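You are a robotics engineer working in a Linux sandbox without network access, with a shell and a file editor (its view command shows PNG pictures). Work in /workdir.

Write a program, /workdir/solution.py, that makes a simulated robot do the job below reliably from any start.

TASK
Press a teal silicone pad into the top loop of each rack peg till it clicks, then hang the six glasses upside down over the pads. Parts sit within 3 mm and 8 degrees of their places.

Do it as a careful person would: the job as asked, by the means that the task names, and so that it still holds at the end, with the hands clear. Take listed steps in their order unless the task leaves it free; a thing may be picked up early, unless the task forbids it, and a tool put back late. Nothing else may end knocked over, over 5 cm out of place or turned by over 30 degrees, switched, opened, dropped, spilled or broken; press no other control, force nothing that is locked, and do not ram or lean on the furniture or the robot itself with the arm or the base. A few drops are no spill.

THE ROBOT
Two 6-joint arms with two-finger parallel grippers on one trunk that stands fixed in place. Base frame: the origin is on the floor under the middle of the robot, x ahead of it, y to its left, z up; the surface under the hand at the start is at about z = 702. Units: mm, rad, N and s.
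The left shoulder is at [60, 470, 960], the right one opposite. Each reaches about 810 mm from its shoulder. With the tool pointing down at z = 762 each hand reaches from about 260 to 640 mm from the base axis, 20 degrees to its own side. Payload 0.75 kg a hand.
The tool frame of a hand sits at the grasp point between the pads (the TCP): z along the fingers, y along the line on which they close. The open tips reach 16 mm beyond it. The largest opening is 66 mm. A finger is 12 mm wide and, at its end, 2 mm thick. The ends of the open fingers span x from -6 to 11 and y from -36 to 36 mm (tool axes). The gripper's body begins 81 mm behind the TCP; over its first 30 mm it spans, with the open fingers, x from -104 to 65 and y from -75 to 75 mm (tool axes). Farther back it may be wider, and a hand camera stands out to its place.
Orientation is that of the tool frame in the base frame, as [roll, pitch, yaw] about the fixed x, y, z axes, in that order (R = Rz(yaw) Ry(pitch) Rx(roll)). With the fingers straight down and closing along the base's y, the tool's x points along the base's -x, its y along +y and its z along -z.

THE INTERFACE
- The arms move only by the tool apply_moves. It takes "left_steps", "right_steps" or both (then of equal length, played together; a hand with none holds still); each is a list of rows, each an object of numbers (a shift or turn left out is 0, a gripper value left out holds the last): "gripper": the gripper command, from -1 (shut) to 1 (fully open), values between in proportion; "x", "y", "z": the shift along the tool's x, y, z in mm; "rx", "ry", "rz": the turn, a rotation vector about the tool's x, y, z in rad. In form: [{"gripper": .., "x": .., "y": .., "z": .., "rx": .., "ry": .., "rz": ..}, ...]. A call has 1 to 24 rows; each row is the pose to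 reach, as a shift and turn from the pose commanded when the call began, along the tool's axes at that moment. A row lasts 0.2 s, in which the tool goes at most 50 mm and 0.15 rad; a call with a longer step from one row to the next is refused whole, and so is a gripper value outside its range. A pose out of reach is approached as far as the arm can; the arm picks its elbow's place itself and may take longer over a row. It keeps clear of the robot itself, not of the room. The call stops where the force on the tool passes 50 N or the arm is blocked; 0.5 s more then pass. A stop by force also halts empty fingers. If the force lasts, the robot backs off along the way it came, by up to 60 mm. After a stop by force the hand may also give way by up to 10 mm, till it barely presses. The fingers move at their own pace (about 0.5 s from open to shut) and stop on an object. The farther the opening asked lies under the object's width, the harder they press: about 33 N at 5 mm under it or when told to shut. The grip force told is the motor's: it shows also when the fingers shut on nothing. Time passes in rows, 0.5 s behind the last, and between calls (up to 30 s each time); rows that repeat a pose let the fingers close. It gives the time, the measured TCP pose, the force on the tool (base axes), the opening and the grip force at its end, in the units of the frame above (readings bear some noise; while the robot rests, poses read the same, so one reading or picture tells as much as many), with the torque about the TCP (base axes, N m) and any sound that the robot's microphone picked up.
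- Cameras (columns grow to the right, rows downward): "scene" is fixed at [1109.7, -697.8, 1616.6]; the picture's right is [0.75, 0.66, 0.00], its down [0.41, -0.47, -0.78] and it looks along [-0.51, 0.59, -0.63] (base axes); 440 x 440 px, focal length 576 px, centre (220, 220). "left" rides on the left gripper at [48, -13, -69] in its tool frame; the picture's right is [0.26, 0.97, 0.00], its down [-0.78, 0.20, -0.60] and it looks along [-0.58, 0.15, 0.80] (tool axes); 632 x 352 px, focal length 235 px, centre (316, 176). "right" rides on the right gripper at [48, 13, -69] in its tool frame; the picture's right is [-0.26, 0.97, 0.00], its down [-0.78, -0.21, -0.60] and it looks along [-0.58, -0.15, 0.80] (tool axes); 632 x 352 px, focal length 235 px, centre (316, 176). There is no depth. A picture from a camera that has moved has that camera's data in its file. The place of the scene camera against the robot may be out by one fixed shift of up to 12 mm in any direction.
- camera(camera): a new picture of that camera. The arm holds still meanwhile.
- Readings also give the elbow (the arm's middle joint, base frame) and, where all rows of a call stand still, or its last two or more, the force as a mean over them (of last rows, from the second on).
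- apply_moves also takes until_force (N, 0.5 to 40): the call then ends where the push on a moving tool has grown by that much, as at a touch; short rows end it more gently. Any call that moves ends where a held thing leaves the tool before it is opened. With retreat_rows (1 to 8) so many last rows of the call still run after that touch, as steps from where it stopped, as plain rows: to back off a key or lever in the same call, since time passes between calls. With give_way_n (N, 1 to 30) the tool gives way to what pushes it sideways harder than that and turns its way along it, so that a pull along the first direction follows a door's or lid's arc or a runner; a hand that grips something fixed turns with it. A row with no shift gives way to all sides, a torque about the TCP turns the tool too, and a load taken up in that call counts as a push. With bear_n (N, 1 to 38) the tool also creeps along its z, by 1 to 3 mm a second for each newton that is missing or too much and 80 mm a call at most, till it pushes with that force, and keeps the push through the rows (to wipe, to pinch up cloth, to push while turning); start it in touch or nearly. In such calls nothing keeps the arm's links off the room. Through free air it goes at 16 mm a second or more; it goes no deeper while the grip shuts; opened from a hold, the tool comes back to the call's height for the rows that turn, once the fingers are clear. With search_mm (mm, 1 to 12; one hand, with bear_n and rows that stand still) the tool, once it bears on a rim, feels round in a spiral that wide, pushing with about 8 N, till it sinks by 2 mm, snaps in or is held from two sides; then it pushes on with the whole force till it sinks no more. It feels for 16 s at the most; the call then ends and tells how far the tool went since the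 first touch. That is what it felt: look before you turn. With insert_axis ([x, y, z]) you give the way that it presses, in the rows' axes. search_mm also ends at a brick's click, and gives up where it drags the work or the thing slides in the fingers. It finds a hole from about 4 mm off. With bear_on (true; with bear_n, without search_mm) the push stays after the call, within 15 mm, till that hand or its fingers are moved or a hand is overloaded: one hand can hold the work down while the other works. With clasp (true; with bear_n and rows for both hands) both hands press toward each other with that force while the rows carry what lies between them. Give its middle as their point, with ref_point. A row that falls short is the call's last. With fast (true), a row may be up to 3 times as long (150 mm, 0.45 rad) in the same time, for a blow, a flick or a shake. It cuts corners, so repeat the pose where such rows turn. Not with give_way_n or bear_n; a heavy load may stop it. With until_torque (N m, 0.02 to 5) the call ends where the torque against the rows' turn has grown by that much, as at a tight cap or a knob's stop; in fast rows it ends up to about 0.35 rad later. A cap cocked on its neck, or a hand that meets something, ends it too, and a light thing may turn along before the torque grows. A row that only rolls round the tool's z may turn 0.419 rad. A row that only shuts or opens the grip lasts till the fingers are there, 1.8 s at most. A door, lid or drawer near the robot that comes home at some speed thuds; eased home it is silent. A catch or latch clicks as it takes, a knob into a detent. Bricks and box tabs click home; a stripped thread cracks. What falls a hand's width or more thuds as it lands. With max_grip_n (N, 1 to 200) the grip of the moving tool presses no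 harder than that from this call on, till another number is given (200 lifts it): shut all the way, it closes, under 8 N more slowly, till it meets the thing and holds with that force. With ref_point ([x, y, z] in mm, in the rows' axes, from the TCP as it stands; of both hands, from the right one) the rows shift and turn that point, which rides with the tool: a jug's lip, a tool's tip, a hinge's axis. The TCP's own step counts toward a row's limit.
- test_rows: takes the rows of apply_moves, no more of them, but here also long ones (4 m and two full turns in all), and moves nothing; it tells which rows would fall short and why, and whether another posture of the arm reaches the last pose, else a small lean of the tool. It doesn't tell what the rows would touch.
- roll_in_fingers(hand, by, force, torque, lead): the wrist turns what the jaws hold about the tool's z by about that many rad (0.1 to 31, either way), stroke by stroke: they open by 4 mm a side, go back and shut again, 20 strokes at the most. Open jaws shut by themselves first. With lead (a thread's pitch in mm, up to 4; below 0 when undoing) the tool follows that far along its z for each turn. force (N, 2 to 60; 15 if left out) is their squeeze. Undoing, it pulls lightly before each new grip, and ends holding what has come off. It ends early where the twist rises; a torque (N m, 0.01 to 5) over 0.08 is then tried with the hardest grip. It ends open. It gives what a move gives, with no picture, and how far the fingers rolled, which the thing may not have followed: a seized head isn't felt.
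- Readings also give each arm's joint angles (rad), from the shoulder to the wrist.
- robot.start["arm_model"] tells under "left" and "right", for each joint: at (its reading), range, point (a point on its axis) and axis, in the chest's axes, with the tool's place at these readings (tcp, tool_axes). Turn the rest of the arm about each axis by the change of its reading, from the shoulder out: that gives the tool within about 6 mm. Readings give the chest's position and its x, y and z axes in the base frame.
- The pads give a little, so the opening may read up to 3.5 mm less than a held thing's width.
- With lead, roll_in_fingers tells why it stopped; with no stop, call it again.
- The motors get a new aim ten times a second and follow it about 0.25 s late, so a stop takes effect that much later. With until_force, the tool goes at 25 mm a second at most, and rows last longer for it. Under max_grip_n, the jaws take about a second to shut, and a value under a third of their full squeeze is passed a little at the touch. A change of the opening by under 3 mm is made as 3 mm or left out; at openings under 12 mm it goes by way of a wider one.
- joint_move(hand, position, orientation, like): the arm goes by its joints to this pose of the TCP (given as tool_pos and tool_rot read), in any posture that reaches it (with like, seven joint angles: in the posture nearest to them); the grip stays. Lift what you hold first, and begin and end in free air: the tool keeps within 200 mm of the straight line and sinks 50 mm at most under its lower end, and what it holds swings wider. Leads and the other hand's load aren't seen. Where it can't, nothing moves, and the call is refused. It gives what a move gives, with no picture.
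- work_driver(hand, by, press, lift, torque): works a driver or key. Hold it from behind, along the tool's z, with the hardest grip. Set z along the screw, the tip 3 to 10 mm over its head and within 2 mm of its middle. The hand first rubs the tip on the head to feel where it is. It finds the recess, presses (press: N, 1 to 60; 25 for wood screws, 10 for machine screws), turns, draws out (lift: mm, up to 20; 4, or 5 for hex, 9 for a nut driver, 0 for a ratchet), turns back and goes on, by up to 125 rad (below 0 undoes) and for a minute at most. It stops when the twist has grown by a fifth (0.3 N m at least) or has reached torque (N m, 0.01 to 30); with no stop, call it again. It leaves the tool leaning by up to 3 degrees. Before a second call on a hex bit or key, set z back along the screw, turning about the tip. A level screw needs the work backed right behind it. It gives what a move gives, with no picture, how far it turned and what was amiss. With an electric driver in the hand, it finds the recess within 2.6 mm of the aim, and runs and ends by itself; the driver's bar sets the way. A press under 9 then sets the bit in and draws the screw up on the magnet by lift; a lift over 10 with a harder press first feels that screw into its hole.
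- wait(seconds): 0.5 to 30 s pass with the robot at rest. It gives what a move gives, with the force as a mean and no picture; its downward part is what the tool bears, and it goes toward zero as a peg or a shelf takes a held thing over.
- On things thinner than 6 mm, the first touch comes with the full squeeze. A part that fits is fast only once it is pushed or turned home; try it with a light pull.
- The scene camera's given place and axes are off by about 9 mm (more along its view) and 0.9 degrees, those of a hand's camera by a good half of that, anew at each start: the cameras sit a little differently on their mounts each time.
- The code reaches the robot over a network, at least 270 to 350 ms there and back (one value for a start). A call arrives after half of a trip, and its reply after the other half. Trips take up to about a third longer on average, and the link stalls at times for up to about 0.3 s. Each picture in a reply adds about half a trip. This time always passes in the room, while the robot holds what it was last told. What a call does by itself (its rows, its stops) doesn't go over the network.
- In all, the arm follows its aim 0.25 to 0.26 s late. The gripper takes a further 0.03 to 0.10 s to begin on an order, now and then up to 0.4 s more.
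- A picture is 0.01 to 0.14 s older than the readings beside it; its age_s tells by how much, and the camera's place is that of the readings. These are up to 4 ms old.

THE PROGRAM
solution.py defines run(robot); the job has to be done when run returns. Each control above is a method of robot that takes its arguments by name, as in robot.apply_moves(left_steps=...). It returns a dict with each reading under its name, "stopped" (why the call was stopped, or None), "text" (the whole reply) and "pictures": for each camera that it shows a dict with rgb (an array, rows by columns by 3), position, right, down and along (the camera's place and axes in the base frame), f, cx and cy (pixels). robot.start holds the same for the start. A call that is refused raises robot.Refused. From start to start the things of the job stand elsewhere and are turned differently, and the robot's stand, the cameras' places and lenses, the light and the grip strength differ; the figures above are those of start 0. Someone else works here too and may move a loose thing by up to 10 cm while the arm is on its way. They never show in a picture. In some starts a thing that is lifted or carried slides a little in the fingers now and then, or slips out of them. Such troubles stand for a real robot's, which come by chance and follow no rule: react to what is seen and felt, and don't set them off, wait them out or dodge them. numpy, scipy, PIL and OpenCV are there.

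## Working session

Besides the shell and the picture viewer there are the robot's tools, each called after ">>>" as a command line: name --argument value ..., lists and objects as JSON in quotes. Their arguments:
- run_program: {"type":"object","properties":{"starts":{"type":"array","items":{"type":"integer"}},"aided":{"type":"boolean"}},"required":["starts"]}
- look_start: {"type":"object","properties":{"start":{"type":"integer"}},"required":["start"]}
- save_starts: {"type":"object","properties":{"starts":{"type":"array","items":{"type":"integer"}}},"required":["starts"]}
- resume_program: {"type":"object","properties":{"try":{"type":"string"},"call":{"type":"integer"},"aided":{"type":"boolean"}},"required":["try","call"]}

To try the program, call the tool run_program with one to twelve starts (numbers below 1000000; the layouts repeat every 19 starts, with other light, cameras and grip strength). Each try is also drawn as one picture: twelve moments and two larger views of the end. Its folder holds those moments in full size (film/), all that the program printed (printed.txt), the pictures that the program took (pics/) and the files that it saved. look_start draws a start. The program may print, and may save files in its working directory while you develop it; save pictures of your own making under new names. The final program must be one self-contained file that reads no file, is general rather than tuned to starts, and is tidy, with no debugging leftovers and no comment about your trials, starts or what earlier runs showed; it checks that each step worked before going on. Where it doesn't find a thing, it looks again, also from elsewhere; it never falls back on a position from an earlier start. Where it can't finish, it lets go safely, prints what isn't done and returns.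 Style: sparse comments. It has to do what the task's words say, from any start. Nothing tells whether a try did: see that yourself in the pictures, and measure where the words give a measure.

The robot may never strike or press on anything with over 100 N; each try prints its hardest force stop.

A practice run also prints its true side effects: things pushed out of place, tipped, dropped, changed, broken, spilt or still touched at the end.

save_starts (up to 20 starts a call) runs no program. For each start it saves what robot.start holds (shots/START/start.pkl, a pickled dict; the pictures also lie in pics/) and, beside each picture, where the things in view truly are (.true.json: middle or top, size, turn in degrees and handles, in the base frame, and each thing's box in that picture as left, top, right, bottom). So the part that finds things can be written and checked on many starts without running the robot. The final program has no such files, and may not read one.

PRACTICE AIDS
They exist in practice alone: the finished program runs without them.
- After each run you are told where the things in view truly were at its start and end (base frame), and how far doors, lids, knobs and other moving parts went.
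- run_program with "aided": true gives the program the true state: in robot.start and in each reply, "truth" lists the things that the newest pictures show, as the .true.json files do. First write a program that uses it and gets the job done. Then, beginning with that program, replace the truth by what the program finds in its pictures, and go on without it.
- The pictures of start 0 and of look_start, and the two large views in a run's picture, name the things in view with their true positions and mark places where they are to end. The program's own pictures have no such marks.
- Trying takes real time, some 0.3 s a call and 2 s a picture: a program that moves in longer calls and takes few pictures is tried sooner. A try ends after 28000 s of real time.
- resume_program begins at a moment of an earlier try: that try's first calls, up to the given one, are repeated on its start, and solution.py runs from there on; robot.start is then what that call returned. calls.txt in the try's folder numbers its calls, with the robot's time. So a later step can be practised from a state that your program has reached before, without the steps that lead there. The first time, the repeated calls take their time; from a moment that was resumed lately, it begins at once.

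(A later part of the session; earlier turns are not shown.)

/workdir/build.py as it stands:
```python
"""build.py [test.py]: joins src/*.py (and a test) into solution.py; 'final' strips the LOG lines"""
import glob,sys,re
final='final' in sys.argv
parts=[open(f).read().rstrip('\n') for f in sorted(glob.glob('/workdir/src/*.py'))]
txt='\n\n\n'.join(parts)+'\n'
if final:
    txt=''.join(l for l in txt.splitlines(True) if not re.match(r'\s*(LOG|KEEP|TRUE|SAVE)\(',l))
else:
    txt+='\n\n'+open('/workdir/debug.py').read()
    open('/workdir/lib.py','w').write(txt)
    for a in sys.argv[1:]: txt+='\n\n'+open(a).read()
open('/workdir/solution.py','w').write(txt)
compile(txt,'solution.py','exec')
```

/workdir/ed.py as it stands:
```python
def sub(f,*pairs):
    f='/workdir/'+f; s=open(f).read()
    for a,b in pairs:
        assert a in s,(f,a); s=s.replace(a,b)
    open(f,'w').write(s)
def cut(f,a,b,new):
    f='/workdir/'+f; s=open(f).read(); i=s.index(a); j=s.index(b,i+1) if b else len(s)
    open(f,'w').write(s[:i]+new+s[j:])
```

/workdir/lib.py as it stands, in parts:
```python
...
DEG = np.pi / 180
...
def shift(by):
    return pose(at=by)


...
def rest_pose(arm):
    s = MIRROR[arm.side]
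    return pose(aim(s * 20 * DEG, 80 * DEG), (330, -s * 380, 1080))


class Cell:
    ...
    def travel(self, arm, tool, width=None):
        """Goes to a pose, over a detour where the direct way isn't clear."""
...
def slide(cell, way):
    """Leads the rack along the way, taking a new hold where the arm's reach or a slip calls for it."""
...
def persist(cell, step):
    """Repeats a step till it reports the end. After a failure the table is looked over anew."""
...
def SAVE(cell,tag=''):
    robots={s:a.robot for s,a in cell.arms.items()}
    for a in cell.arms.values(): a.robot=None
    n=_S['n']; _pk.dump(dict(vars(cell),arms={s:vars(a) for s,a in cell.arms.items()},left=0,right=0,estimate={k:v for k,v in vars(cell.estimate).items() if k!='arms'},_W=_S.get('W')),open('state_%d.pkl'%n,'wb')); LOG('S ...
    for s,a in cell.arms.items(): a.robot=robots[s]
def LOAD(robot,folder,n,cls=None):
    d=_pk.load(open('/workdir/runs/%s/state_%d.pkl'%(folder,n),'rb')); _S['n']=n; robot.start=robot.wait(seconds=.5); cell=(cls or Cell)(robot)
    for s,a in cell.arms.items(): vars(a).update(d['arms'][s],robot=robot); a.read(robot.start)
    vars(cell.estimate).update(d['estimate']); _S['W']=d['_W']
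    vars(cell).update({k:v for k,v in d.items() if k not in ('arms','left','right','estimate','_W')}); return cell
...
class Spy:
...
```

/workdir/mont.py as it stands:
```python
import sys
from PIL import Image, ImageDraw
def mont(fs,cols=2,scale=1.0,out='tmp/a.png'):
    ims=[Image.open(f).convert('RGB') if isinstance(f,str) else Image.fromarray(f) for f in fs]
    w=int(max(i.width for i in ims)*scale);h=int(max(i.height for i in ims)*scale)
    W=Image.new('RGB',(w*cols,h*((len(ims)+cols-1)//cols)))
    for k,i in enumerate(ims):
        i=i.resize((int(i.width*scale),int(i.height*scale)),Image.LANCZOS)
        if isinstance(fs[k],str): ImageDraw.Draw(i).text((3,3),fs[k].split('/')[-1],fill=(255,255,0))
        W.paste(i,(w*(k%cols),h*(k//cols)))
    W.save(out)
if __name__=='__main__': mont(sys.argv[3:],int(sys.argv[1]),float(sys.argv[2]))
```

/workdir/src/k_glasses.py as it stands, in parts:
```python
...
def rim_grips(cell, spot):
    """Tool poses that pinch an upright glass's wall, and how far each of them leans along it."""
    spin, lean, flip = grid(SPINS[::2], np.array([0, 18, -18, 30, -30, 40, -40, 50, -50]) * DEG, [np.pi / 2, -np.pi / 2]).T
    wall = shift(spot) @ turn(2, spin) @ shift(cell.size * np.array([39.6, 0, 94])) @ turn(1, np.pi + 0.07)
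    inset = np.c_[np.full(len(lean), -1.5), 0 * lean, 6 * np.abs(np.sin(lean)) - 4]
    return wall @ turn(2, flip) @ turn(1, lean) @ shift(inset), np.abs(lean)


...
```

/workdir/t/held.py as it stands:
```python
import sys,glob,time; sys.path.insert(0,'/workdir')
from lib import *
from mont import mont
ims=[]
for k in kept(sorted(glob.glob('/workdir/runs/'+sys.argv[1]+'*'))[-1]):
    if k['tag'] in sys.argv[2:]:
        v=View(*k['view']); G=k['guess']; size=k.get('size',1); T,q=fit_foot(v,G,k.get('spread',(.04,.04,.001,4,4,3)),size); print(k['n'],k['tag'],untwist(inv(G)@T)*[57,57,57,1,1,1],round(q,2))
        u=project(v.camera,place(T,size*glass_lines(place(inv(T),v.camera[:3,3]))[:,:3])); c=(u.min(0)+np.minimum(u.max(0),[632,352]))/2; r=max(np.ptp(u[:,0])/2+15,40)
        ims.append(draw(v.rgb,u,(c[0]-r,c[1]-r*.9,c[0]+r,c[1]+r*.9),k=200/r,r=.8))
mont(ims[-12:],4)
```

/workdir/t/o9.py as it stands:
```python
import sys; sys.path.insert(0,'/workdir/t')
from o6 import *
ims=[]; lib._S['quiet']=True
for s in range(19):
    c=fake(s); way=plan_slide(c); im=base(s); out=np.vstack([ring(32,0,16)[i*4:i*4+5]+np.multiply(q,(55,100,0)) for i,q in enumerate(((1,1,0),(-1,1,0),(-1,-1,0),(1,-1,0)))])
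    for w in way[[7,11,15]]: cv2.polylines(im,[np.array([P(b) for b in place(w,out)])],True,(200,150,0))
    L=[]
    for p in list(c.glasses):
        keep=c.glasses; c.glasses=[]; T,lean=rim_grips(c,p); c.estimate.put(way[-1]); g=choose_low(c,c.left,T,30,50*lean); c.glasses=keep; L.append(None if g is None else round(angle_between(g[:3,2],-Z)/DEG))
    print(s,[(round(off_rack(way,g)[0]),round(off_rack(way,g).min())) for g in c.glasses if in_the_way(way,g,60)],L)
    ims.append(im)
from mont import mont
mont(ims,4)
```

View /workdir/tmp/a.png

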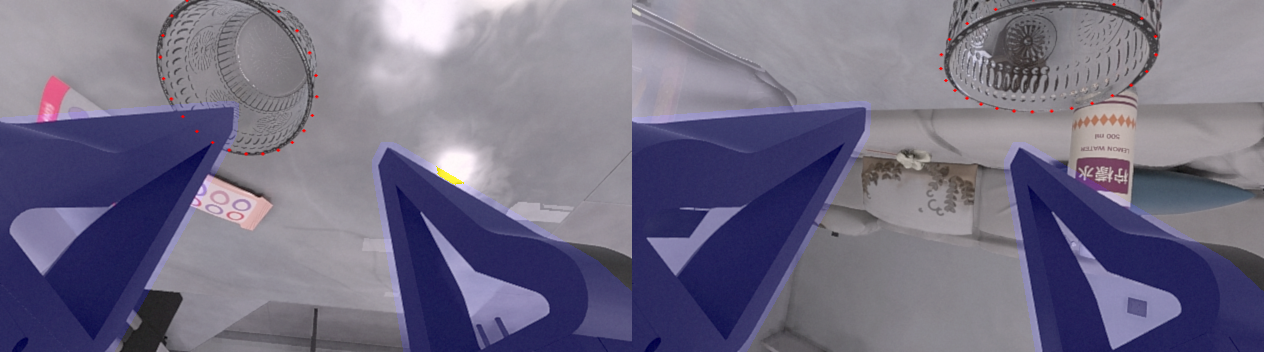

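```bash
cd /workdir && python - <<'E'
from ed import *
sub('src/k_glasses.py',("np.array([0, 18, -18, 30, -30, 40, -40, 50, -50]) * DEG","np.array([0, 18, 30, 40, 50, 60]) * DEG"),
("6 * np.abs(np.sin(lean)) - 4]","6 * np.sin(lean) - 4]"),("shift(inset), np.abs(lean)","shift(inset), lean"),
("and how far each of them leans along it.","and how far each of them leans along it, camera up."))
E
grep SAVED runs/045_start0/log.txt | tr '\n' ' '
cat > t/e9.py <<'E'
def run(robot):
    robot=Spy(robot); c=LOAD(robot,'045_start0',516)
    persist(c,hang_next_glass); SAVE(c); slide(c,c.way[::-1]); c.travel(c.right,rest_pose(c.right))
E
python build.py t/e9.py; sed -i 's/g=choose_low(c,/g=c.choose_low(/' t/o9.py; python t/o9.py; tail -1 runs/045_start0/calls.txt
```

```text
294 602 SAVED 294 hang_next_glass 350 721 SAVED 350 hang_next_glass 391 810 SAVED 391 hang_next_glass 432 904 SAVED 432 hang_next_glass 476 1002 SAVED 476 hang_next_glass 516 1098 SAVED 516 hang_next_glass 531 1126 SAVED 531 hang_next_glass 545 1151 SAVED 545 hang_next_glass 559 1177 SAVED 559 hang_next_glass 573 1202 SAVED 573 hang_next_glass 587 1227 SAVED 587 hang_next_glass 601 1252 SAVED 601 hang_next_glass 0 [] [4, 4, 4, 4, 4, 50]
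1 [] [4, 4, 4, 4, 18, 40]
2 [(68, 49)] [4, 4, 4, 4, 4, 4]
3 [] [4, 4, 4, 4, 4, 18]
4 [] [4, 4, 4, 4, 4, 4]
5 [] [4, 4, 4, 4, 4, 18]
6 [] [4, 4, 4, 4, 4, 50]
7 [] [4, 4, 4, 4, 4, 4]
8 [] [4, 4, 4, 4, 30, 4]
9 [] [4, 4, 4, 4, 30, 40]
10 [] [4, 4, 4, 4, 4, 4]
11 [] [4, 4, 4, 4, 30, 4]
12 [] [4, 4, 4, 4, 4, 40]
13 [] [4, 4, 4, 4, 4, 18]
14 [] [4, 4, 4, 4, 4, 30]
15 [] [4, 4, 4, 4, 4, 18]
16 [] [4, 4, 4, 4, 4, 30]
17 [(87, 45)] [4, 4, 4, 4, 18, 40]
18 [(79, 57)] [4, 4, 4, 18, 18, 4]
608 1264.8 s camera
```

>>> resume_program --try "045_start0" --call 516 --aided true

```text
start 0: the program ran to its end; ended at 1399 s after 143 calls; force stops 0; side effects: none; picture: runs/046_start0/film.png
truly, at the start (base frame, mm): embossed glass middle [382.0, 405.0, 754.0], turned -75.0 degrees; embossed glass middle [507.0, 433.0, 754.0], turned -70.0 degrees; embossed glass middle [414.0, 233.0, 754.0], turned -18.0 degrees; embossed glass middle [552.0, 224.0, 754.0], turned 31.0 degrees; embossed glass middle [694.0, 382.0, 754.0], turned 76.0 degrees; embossed glass middle [756.0, 221.0, 754.0], turned -162.0 degrees; silicone pad middle [433.0, -37.0, 709.0], turned 77.0 degrees; silicone pad middle [472.0, -287.0, 709.0], turned -97.0 degrees; silicone pad middle [320.0, -17.0, 709.0], turned -104.0 degrees; silicone pad middle [406.0, -137.0, 709.0], turned 27.0 degrees; silicone pad middle [473.0, -222.0, 709.0], turned 86.0 degrees; silicone pad middle [531.0, -302.0, 709.0], turned -85.0 degrees; glass rack middle [574.0, 17.0, 816.0], turned -85.0 degrees; drip tray middle [574.0, 17.0, 709.0], turned -85.0 degrees; folded paper middle [580.0, -283.0, 707.0], its own corners [[577.0, -220.0, 714.0], [576.0, -346.0, 702.0], [583.0, -346.0, 702.0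], [583.0, -220.0, 714.0]], 100% lying open
truly, at the end (base frame, mm): embossed glass middle [649.0, 0.0, 836.0], turned -110.0 degrees; embossed glass middle [641.0, 93.0, 836.0], turned -80.0 degrees; embossed glass middle [515.0, -10.0, 836.0], turned -22.0 degrees; embossed glass middle [656.0, -91.0, 836.0], turned 147.0 degrees; embossed glass middle [514.0, 86.0, 836.0], turned 39.0 degrees; embossed glass middle [522.0, -102.0, 836.0], turned -110.0 degrees; crisp box middle [517.0, -528.0, 724.0], turned -106.0 degrees
truly, parts that move: bottle flip cap turns from 0 (shut) to 150 (open) degrees: 138.2 at the start, 138.2 to 138.2 on the way, 138.2 at the end
```

```bash
cd /workdir && ./L | grep -v "detour"
```

```text
/workdir/runs/046_start0
522 1114 glass [753. 223. 700.98] [(([3. , 0.75, 0.08]), 0.39), (([-73.5 , 89.25, 0.08]), 0.16)] lean 50.12
522 1114 true embossed [756.0, 221.0, 754.0] est-true [2.19 -1.89 -0.92] tilt 0 yaw -162.0
530 1130 pinch 7.8
530 1130 handover 300.0 60.0 430.0 110.0 15.0 0.45 [0.5 -0.01 1.66 1.36 1.6 0.11] [0.89 0.71 1.09 1.91 1.58 -0.1 ]
533 1142 offered 7.1
537 1149 foot 100 [5.07 -1.79 -0. 13.54 -2.27 -3.37] 0.58
539 1152 foot 70 [-0.82 -4.05 0. 0.79 0.29 2.44] 0.49
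541 1155 foot 35 [-2.51 -2. 0.02 -3.02 -0.64 4. ] 0.38
550 1171 at [0.17 0.01 -0.08 0.77 -0.65 0.44]
551 1173 width 65.5
553 1178 FAILED the right hand doesn't get hold of a glass
553 1178 aside [267. 144. 701.06]
569 1220 survey 3 pads [] glasses [[274.0, 142.0]]
572 1227 glass [274.5 142. 701.06] [(([-0.75, -0.75, 0. ]), 0.54)] lean 4.01
572 1227 true embossed [274.0, 140.0, 754.0] est-true [1.1 1.43 -0.92] tilt 0 yaw 35.0
577 1238 pinch 3.4
577 1238 handover 300.0 60.0 430.0 110.0 30.0 0.4 [0.9 -0.33 1.69 0.35 0.86 -2.01] [0.9 0.75 1.07 1.98 1.62 -0.58]
579 1245 offered 3.4
583 1253 foot 100 [-2.63 0.54 -0. -2.09 -1.69 0.93] 0.55
585 1256 foot 70 [0.3 -0.15 0. 0.24 0.04 -0.23] 0.56
587 1258 foot 35 [-0.1 -0.33 0. 0.09 0. -0.53] 0.58
590 1265 at [-0.3 -0.28 0.37 -1.16 -0.14 0.14]
593 1271 hang 5 20.0 6.18 0.71
598 1287 held [0.47 -1.01 0.02 0.36 0.26 0.04] 0.59 62.6
601 1295 down [2.07 0.35 2.19] -3.0 [-2. -1.5 14.6]
602 1295 held [0.71 -1.59 0.02 0.07 0.28 -0.24] 0.58 62.6
602 1295 under 0.46
602 1295 off [-2.24 -0.29 -0.02]
609 1306 hung [0.17 0.03 0.2 ] [-1.2 0.43 -0.54] [0.32 0.12] 0.52 off [-0.53 1.55 0. ]
612 1313 at [0.17 -0.28 -0.25 -0.46 -0.26 -0.37]
614 1315 held [0.18 -0.95 0.01 0.79 0.19 -0.67] 0.56 63.4
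622 1327 hung [-0.19 0.12 0.69] [-0.63 -0.01 0.04] [-0.68 -0.58] 0.49 off [1.48 -0.25 -0.02]
623 1330 slide: off 381.06 [388.63 -226.7 ] -27.47
623 1330 hold -20.0 10.0 90.0 10.43 15
630 1344 lag [0. 0. 0.18 4.97 -14.29 -0.15] tilt [-0.45 0.67] 6.0 [-10.7 -14.6 7.1]
630 1344 true glass rack [442.0, -159.0, 816.0] est-true [-3.94 0.18 -0.65] tilt 0 yaw -117.0
630 1344 true tray [441.0, -160.0, 709.0] est-true [-2.95 1.19 -0.15] tilt 0 yaw -117.0
632 1349 lag [0. 0. -1.94 12.66 -18.35 -0.15] tilt None 5.8 [-13.4 -16. 5.9]
632 1349 true glass rack [499.0, -74.0, 816.0] est-true [-0.57 -4.06 -0.65] tilt 0 yaw -112.0
632 1349 true tray [498.0, -76.0, 709.0] est-true [0.41 -2.05 -0.15] tilt 0 yaw -112.0
636 1356 slide: off 184.63 [496.96 -74.17] -21.44
636 1356 hold -20.0 10.0 90.0 10.42 6
643 1367 lag [0. 0. -1.89 14.56 -16.79 -0.15] tilt None 6.5 [-12.9 -17.8 4.8]
643 1367 true glass rack [523.0, -37.0, 816.0] est-true [-1.09 -4.73 -0.65] tilt 0 yaw -109.0
643 1367 true tray [522.0, -38.0, 709.0] est-true [-0.1 -3.72 -0.15] tilt 0 yaw -109.0
647 1374 slide: off 131.94 [523.85 -33.68] -18.71
647 1374 hold -20.0 10.0 90.0 10.41 3
654 1388 lag [0. 0. -1.29 6.14 -13.77 -0.15] tilt [0.05 1.27] 6.0 [-18.3 -15.6 0.7]
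654 1388 true glass rack [580.0, 4.0, 816.0] est-true [1.31 -0.17 -0.65] tilt 0 yaw -86.0
654 1388 true tray [580.0, 4.0, 709.0] est-true [1.31 -0.17 -0.15] tilt 0 yaw -87.0
658 1394 slide: off 18.51 [580.91 4. ] 4.99
```

View /workdir/runs/046_start0/film.png

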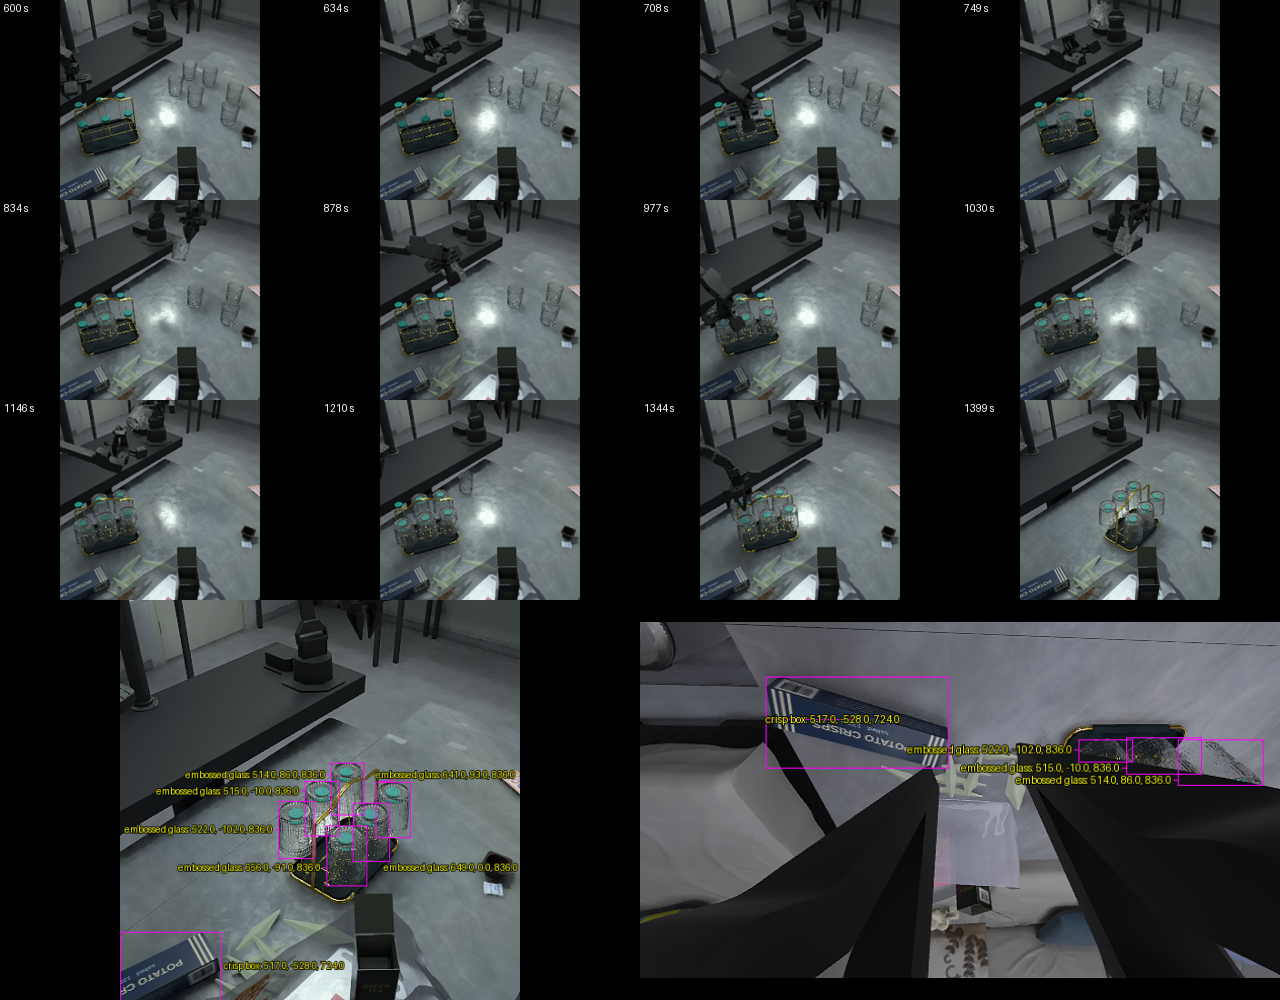

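```bash
cd /workdir && sed -i 's/mont(ims\[-12:\],4)/mont(ims[:12],4)/' t/held.py && python t/held.py 046 offer; ls runs/046_start0; ls runs/046_start0/film | head -30
```

```text
537 offer [-1.07 -1.97  0.01 13.36 -3.71 -3.32] 0.55
539 offer [-0.9  -4.12 -0.01  0.81  0.24  2.44] 0.49
541 offer [-9.72 -0.81  0.04 -1.35 -3.65  2.01] 0.45
583 offer [-2.41  0.65  0.   -2.21 -1.67  0.8 ] 0.55
585 offer [ 0.26 -0.17  0.01  0.31  0.04 -0.33] 0.56
587 offer [ 0.02 -0.29  0.01  0.08  0.03 -0.53] 0.58
calls.txt
film
film.png
keep.pkl
log.txt
pics
printed.txt
solution.py
state_517.pkl
state_569.pkl
state_623.pkl
00_600s.png
01_634s.png
02_708s.png
03_749s.png
04_834s.png
05_878s.png
06_977s.png
07_1030s.png
08_1146s.png
09_1210s.png
10_1344s.png
11_1399s.png
```

View /workdir/tmp/a.png

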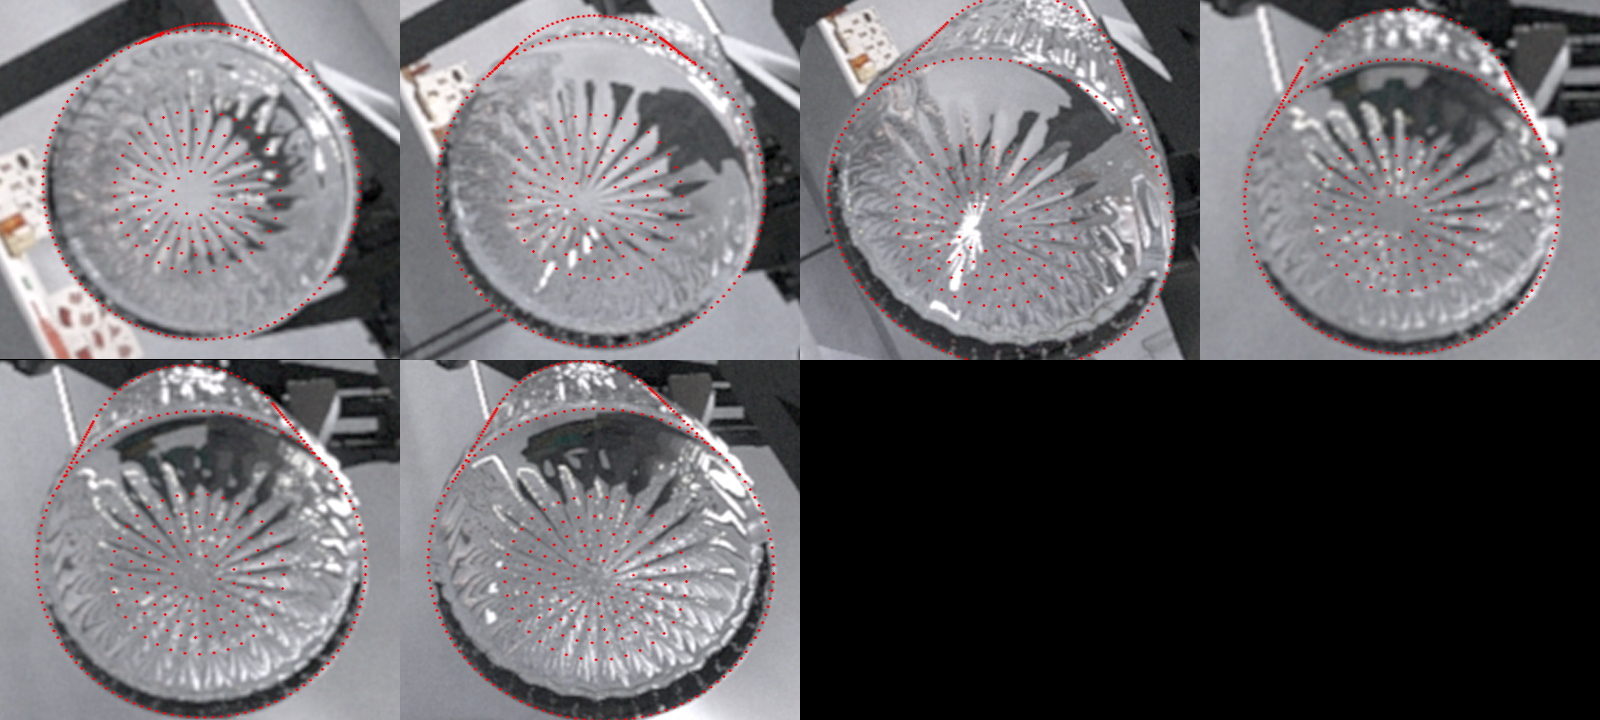

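```bash
cd /workdir && ls && wc -l src/*.py && cat src/a_geometry.py src/b_arm.py src/c_image.py
```

```text
L
__pycache__
ba0.py
ba1.py
ba2.py
ba3.py
build.py
debug.py
dev.py
ed.py
fing.py
kin.py
lib.py
mont.py
pics
plot.py
rack.py
runs
shots
solution.py
src
star.py
start0
t
t1.py
t2.py
t3.py
tab.py
tmp
tru.py
zoom.py
  126 src/a_geometry.py
  155 src/b_arm.py
  129 src/c_image.py
  184 src/d_rack.py
   58 src/e_pad.py
   99 src/f_glass.py
   46 src/g_room.py
  196 src/h_cell.py
  136 src/i_pads.py
   99 src/j_slide.py
  167 src/k_glasses.py
   42 src/z_run.py
 1437 total
import itertools
from collections import namedtuple

import cv2
import numpy as np
from scipy import ndimage
from scipy.optimize import least_squares
from scipy.spatial import cKDTree
from scipy.spatial.transform import Rotation

DEG = np.pi / 180
X, Y, Z = np.eye(3)
SIDES = ("left", "right")


class Failed(Exception):
    pass


# ---- Geometry

def norm(v):
    return np.linalg.norm(v, axis=-1)


def unit(v):
    return np.asarray(v) / (norm(v)[..., None] + 1e-12)


def pose(rot=np.eye(3), at=(0, 0, 0)):
    rot, at = np.asarray(rot), np.asarray(at)
    out = np.zeros(np.broadcast_shapes(rot.shape[:-2], at.shape[:-1]) + (4, 4))
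    out[..., :3, :3], out[..., :3, 3], out[..., 3, 3] = rot[..., :3, :3], at, 1
    return out


def shift(by):
    return pose(at=by)


def turn(axis, angle):
    out = np.zeros(np.shape(angle) + (4, 4))
    i, j = (axis + 1) % 3, (axis + 2) % 3
    out[..., axis, axis] = out[..., 3, 3] = 1
    out[..., i, i] = out[..., j, j] = np.cos(angle)
    out[..., j, i], out[..., i, j] = np.sin(angle), -np.sin(angle)
    return out


def inv(frame):
    back = np.swapaxes(frame[..., :3, :3], -1, -2)
    return pose(back, -(back @ frame[..., :3, 3:])[..., 0])


def place(frame, points):
    points = np.asarray(points, float)
    moved = points @ np.swapaxes(frame[..., :3, :3], -1, -2)
    return moved + (frame[..., :3, 3] if points.ndim == 1 else frame[..., None, :3, 3])


def twist(step):
    return pose(Rotation.from_rotvec(step[..., :3]).as_matrix(), step[..., 3:6])


def untwist(frame):
    return np.concatenate([Rotation.from_matrix(frame[..., :3, :3]).as_rotvec(), frame[..., :3, 3]], -1)


def blend(a, b, share):
    return a @ twist(np.multiply.outer(share, untwist(inv(a) @ b)))


def aim(heading, dip, roll=0.0):
    """The tool points along heading, dip below the level; at roll 0 its camera is underneath."""
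    return turn(2, heading) @ turn(1, np.pi / 2 + dip) @ turn(2, roll)


def frame_along(axis, at):
    side = unit(np.cross(Y if abs(axis[1]) < 0.9 else X, axis))
    return pose(np.c_[side, np.cross(axis, side), axis], at)


def heading_of(v):
    return np.arctan2(v[..., 1], v[..., 0])


def angle_between(a, b):
    return np.arccos(np.clip((unit(a) * unit(b)).sum(-1), -1, 1))


def ring(radius, height, count):
    t = np.arange(count) * 2 * np.pi / count
    return np.c_[radius * np.cos(t), radius * np.sin(t), np.full(count, height)]


def grid(*axes):
    return np.stack(np.meshgrid(*axes, indexing="ij"), -1).reshape(-1, len(axes)).astype(float)


# ---- Kinematics

SHOULDER = {"left": np.array([60.0, 470, 960]), "right": np.array([60.0, -470, 960])}
MIRROR = {"left": -1, "right": 1}
UPPER_ARM, FOREARM, HAND = np.array([59.55, 0, 300]), 300.0, 199.7
LOWEST = np.array([-3.05, -1.815, 0.3, -3.05, 0.2, -3.05])
HIGHEST = np.array([3.05, 1.22, 3.1, 3.05, 2.199, 3.05])


def links(side, q):
    """Frames of the elbow, the wrist and the tool."""
    s, q = MIRROR[side], np.moveaxis(q, -1, 0)
    elbow = shift(SHOULDER[side]) @ turn(2, s * q[0]) @ turn(1, q[1]) @ shift(UPPER_ARM)
    wrist = elbow @ turn(1, q[2]) @ shift(FOREARM * Z)
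    return elbow, wrist, wrist @ turn(2, s * q[3]) @ turn(1, q[4]) @ turn(2, s * q[5]) @ shift(HAND * Z)


def inverse(side, tool):
    """Joint angles with the elbow up; NaN out of reach."""
    s, upper, crook = MIRROR[side], norm(UPPER_ARM), np.arctan2(UPPER_ARM[0], UPPER_ARM[2])
    w = tool[..., :3, 3] - HAND * tool[..., :3, 2] - SHOULDER[side]
    cos = (norm(w) ** 2 - upper ** 2 - FOREARM ** 2) / (2 * upper * FOREARM)
    bend = np.arccos(np.where(np.abs(cos) <= 1, cos, np.nan))
    lift = np.arctan2(norm(w[..., :2]), w[..., 2]) - np.arctan2(FOREARM * np.sin(bend), upper + FOREARM * cos)
    m = inv(turn(2, heading_of(w)) @ turn(1, lift + bend)) @ tool
    return np.stack([s * heading_of(w), lift - crook, bend + crook, s * np.arctan2(m[..., 1, 2], m[..., 0, 2]),
                     np.arccos(np.clip(m[..., 2, 2], -1, 1)), s * np.arctan2(m[..., 2, 1], -m[..., 2, 0])], -1)
# ---- Arms

OPEN = 66.0
TIP = np.array([2.8, 0, 16])
STIFFNESS = np.array([43, 265, 227, 78, 37, 10.4]) * 1e3


def nominal_eye(side):
    s = -MIRROR[side]
    u, _, v = np.linalg.svd([[0.256 * s, -0.7757, -0.5768], [0.967, 0.2054 * s, 0.1528 * s], [0, -0.5968, 0.8025]])
    return pose(u @ v, [48, -13.1 * s, -69.6 - 0.8 * s])


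class Arm:
    """Moves in true coordinates: it allows for its mount, its joints' zero errors, their sag and their sticking."""

    def __init__(self, robot, side):
        self.robot, self.side = robot, side
        self.zero, self.mount, self.eye = np.zeros(6), np.eye(4), nominal_eye(side)
        self.lean, self.heard = np.zeros(6), ""
        self.pad = self.glass = None  # the pose of what it holds, in the tool's frame
        self.read(robot.start)
        self.goal = self.q

    def read(self, reply):
        told = np.delete(reply[self.side + "_joint angles"], 2)
        tool = pose(Rotation.from_euler("xyz", reply[self.side + "_tool_rot"]).as_matrix(),
                    reply[self.side + "_tool_pos"])
        fine = inverse(self.side, pose(blend(tool, links(self.side, told)[2], 0.5), tool[:3, 3]))
        self.q = fine if np.abs(fine - told).max() < 0.02 else told
        self.width = reply[self.side + "_width"]
        self.force = np.array(reply[self.side + "_force"])
        self.stopped = reply.get("stopped")
        self.heard += str(reply.get("heard", ""))

    def forward(self, q):
        return self.mount @ links(self.side, q + self.zero)[2]

    def inverse(self, tool):
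        return inverse(self.side, inv(self.mount) @ tool) - self.zero

    @property
    def tool(self):
        return self.forward(self.q)

    @property
    def camera(self):
        return self.tool @ self.eye

    def leeway(self, tools):
        """How far the joints stay from their limits at these poses; negative out of reach."""
        q = self.inverse(tools)
        return np.nan_to_num(np.minimum(q - LOWEST, HIGHEST - q).min(-1), nan=-1.0)

    def rates(self, q, point):
        """How a point of the tool moves with each joint."""
        return (place(self.forward(q + 1e-4 * np.eye(6)), point) - place(self.forward(q), point)) / 1e-4

    def friction(self, q):
        """By how much each joint sticks, and by how much it sags."""
        reach = norm((links(self.side, q)[1][:3, 3] - SHOULDER[self.side])[:2])
        play = np.array([5.5, max(0.027 * reach - 2, 3), 6.5, 1, 1, 4.5])
        return play * 0.8e-3, np.array([0, 0.027 * reach + 2, 13, 0, 0, 0]) * 1e-3

    def follow(self, path, loaded=False, rest=2, width=None):
        """Plays joint angles as rows, counted from where the arm is or, if it is loaded, from its last goal."""
        path = list(path) + [path[-1]] * rest
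        if not loaded:
            self.goal = self.q
        while path:
            origin = inv(links(self.side, self.goal + self.lean - self.friction(self.goal)[1])[2])
            rows, step = [], np.zeros(6)
            while path and len(rows) < 24 and norm(step[:3]) < 1.8:
                q = path.pop(0)
                play, sag = self.friction(q)
                self.lean, self.goal = np.clip(self.lean + play * (q - self.goal) / 0.002, -play, play), q
                step = untwist(origin @ links(self.side, q + self.lean - sag)[2])
                rows.append(dict(zip(("rx", "ry", "rz", "x", "y", "z"), step.tolist())))
            if width is not None:
                rows[0]["gripper"] = float(2 * width / OPEN - 1)
            self.read(self.robot.apply_moves(**{self.side + "_steps": rows}))
            if self.stopped:
                self.goal = self.q
                raise Failed(f"the {self.side} arm was {self.stopped}")

    def pace(self, dense, speed):
        """Rows along a finely sampled joint path, eased at both ends; speed in mm/s."""
        if not np.abs(np.diff(dense, axis=0)).max() < 0.6:
            raise Failed(f"the {self.side} arm can't reach")
        tools = self.forward(dense)
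        steps = untwist(inv(tools[:-1]) @ tools[1:])
        along = np.r_[0, np.cumsum(np.maximum(norm(steps[:, 3:]), 340 * norm(steps[:, :3])) + 1e-6)]
        for count in itertools.count(1):
            rate = np.minimum(np.minimum(np.arange(1, count + 1), np.arange(count, 0, -1)) / 3, 1)
            if rate.sum() * speed * 0.2 >= along[-1]:
                at = np.cumsum(rate) / rate.sum() * along[-1]
                return np.stack([np.interp(at, along, joint) for joint in dense.T], -1)

    def line(self, *tools, speed=120, loaded=False, width=None):
        stops = (self.forward(self.goal if loaded else self.q),) + tools
        dense = np.vstack([self.inverse(blend(a, b, np.linspace(0, 1, 16))) for a, b in zip(stops, tools)])
        self.follow(self.pace(dense, speed), loaded, width=width)

    def swing(self, tool):
        self.follow(self.pace(np.linspace(self.q, self.inverse(tool), 24), 200))

    def rise(self, by, speed=70):
        self.line(shift(by * Z) @ self.tool, speed=speed)

    def settle(self, tool, within, part=shift(TIP)):
        """Brings a part of the tool to its place, within so much along its axes. The wrist, which sticks least,
        does the last bit."""
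        target, ease = (tool @ part)[:3, 3], 1e-3 * np.array([0.25, 0.12, 0.2, 1, 1, 0.1])
        for slack in np.linspace(1, 2.2, 13):
            now = self.tool @ part
            miss = target - now[:3, 3]
            if norm(miss @ now[:3, :3] / within) < slack:
                break
            if norm(miss) > 4 or norm(untwist(inv(self.tool) @ tool)[:3]) > 1.5 * DEG:
                self.line(tool, speed=40)
            else:
                rates = self.rates(self.q, part[:3, 3]) * ease[:, None]
                self.follow([self.q + ease * (rates @ np.linalg.solve(rates.T @ rates + 2e-4 * np.eye(3), miss))])
        LOG('    settle', round((slack - 1) * 10), miss @ now[:3, :3]) if slack > 1.65 else 0

    def lower(self, tool, beyond=12):
        """Goes down toward a pose till the load rests on something. Tells whether it does."""
        self.line(shift(12 * Z) @ tool, speed=70)
        for depth in range(1, beyond + 6, 2):
            self.line(shift(-depth * Z) @ tool, speed=15, loaded=True)
            if self.tool[2, 3] > tool[2, 3] - depth + 4:
                return True
        return False

    def push(self, tool, force):
        """Winds up the soft joints so that the fingertips, held at this pose, press with this force."""
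        q = self.inverse(tool)
        self.follow(self.pace(np.linspace(self.goal, q + self.rates(q, TIP) @ force / STIFFNESS, 8), 20), True)

    def relax(self):
        self.follow([self.q], loaded=True)

    def grip(self, width):
        self.follow([self.goal], True, 3, width)
        return self.width

    def release(self, width):
        self.pad = self.glass = None
        for _ in range(3):
            if self.grip(width) > width - 0.7:
                break

    def look(self):
        rgb = np.asarray(self.robot.camera(camera=self.side)["pictures"][self.side]["rgb"], np.uint8)
        return View(rgb, self.camera, finger_mask(self.eye, self.width))
# ---- Pictures

FOCAL, CENTRE = 235.2, np.array([315.5, 175.5])
View = namedtuple("View", "rgb camera hidden")


def project(camera, points):
    local = place(inv(camera), points)
    return local[..., :2] / np.maximum(local[..., 2:], 1) * FOCAL + CENTRE


def rays(camera, pixels):
    flat = (np.asarray(pixels) - CENTRE) / FOCAL
    return unit(np.concatenate([flat, np.ones_like(flat[..., :1])], -1)) @ camera[:3, :3].T


def on_level(camera, pixels, height):
    ray = rays(camera, pixels)
    return camera[:3, 3] + ray * (height - camera[2, 3]) / np.minimum(ray[..., 2:], -1e-3)


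def in_view(pixels, border=3):
    return (np.abs(pixels - CENTRE) < CENTRE - border).all(-1)


def sample(image, pixels):
    where = np.ascontiguousarray(pixels, np.float32).reshape(len(pixels), -1, 2)
    out = cv2.remap(image, where, None, cv2.INTER_LINEAR, borderMode=cv2.BORDER_REPLICATE)
    return out.reshape(pixels.shape[:-1] + image.shape[2:])


def blur(image, sigma):
    return cv2.GaussianBlur(image, (0, 0), sigma)


def grey(rgb):
    return rgb.astype(np.float32).mean(2)


def balanced(rgb):
    image = rgb.astype(np.float32)
    some = image[::4, ::4].reshape(-1, 3)
    cast = np.median(some[some.sum(1) >= np.median(some.sum(1))], 0) + 1
    return image * np.clip(cast.mean() / cast, 0.8, 1.25)


def across(camera, points, tangents):
    """Pixels of points on curves, and the curves' normals in the picture."""
    pixels = project(camera, points)
    return pixels, unit(project(camera, points + 0.5 * tangents) - pixels)[..., ::-1] * [1, -1]


def peak_offset(before, peak, after):
    return 0.5 * (before - after) / np.minimum(before - 2 * peak + after, -1e-9)


def search(scorers, spread, count=1500):
    """Cross-entropy search about zero, one round for each scorer."""
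    random = np.random.default_rng(0)
    mean, cov = np.zeros(len(spread)), spread if np.ndim(spread) == 2 else np.diag(np.square(spread))
    for score in scorers:
        tried = random.multivariate_normal(mean, cov, count)
        best = tried[np.argsort(-score(tried))[:count // 20]]
        mean, cov = best.mean(0), 1.4 * np.cov(best.T)
    return best[0]


# ---- The camera's place on the hand, from the fingers' edges

def finger_edges(width):
    points, tangents = [], []
    for s in (-1, 1):
        for start, way, steps in (((7.77, width / 2 + 1.97, 16), (-0.203, -0.437, 1), -np.linspace(2, 26, 12)),
                                  ((7.77, width / 2, 16), (-9.8, 0, 0), np.linspace(0.15, 0.85, 6)),
                                  ((-2.03, width / 2, 16), (-0.362, 0.101, -1), np.linspace(2, 56, 18))):
            points.append((start + np.outer(steps, way)) * [1, s, 1])
            tangents.append(np.tile(unit(way) * [-s, -1, -s], (len(steps), 1)))
    return np.vstack(points), np.vstack(tangents)


def finger_mask(eye, width, grow=5):
    mask = np.zeros((352, 632), np.uint8)
    for s in (-1, 1):
        corners = [(x, s * y, 16 - t) for t in (0, 30, 60) for x in (7.8 + 0.203 * t, -2 - 0.362 * t)
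                   for y in (width / 2 + 0.101 * t, width / 2 + 2 + 0.437 * t)]
        corners += [(x, s * (width / 2 + y), -60) for x in (-30, 15) for y in (8, 42)]
        cv2.fillConvexPoly(mask, cv2.convexHull(np.int32(np.clip(project(eye, corners), -3000, 3000))), 1)
    return cv2.dilate(mask, np.ones((2 * grow + 1,) * 2, np.uint8)) > 0


def rising_edges(image, pixels, normals, reach):
    steps, along = np.arange(-reach - 3, reach + 3.01, 0.5), normals[:, ::-1] * [1, -1]
    profile = np.mean([sample(image, (pixels + a * along)[:, None] + steps[:, None] * normals[:, None])
                       for a in (-1.5, -0.5, 0.5, 1.5)], 0)
    rise, i = ndimage.gaussian_filter1d(profile, 2, axis=1, order=1, mode="nearest"), np.arange(len(pixels))
    j = np.argmax(rise[:, 6:-6] / (profile[:, 3:-9] + 15), 1) + 6
    for _ in range(3):
        j = np.clip(j + (rise[i, j + 1] > rise[i, j]) - (rise[i, j - 1] > rise[i, j]), 2, len(steps) - 3)
    a, b, c = rise[i, j - 1], rise[i, j], rise[i, j + 1]
    found = (b > 1.2) & (b >= a) & (b > c) & in_view(pixels, 5)
    return found, pixels + (steps[j] + 0.5 * np.clip(peak_offset(a, b, c), -1, 1))[:, None] * normals


def fit_eye(side, pictures, widths):
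    nominal, spread = nominal_eye(side), np.array([0.012] * 3 + [5, 5, 6.5])
    views = [(grey(rgb), *finger_edges(width)) for rgb, width in zip(pictures, widths)]

    def contrast(steps, sigma):
        total = 0
        for image, points, tangents in views:
            soft = blur(np.log(np.minimum(image, 110) + 15), sigma * 0.6)
            pixels, out = project(nominal @ twist(steps), points), sigma * across(nominal, points, tangents)[1]
            total += np.clip(sample(soft, pixels + out) - sample(soft, pixels - out), -0.1, 0.6).mean(1)
        return total

    def misfit(step, matches):
        gaps = [((project(nominal @ twist(step), points) - seen) * normals).sum(1) for points, seen, normals in matches]
        return np.concatenate(gaps + [0.4 * step / spread])

    step = search([lambda s, sigma=sigma: contrast(s, sigma) for sigma in (14, 10, 7, 5, 3.5, 2.5, 2)], spread, 2000)
    for reach in (8, 4, 2):
        matches = []
        for image, points, tangents in views:
            pixels, normals = across(nominal @ twist(step), points, tangents)
            found, seen = rising_edges(image, pixels, normals, reach)
            matches.append((points[found], seen[found], normals[found]))
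        fit = least_squares(misfit, step, loss="soft_l1", f_scale=reach / 6, x_scale=spread, args=(matches,))
        step = fit.x
    return nominal @ twist(step), (np.abs(fit.fun[:-6]) < 0.5).sum() / sum(len(view[1]) for view in views)
```

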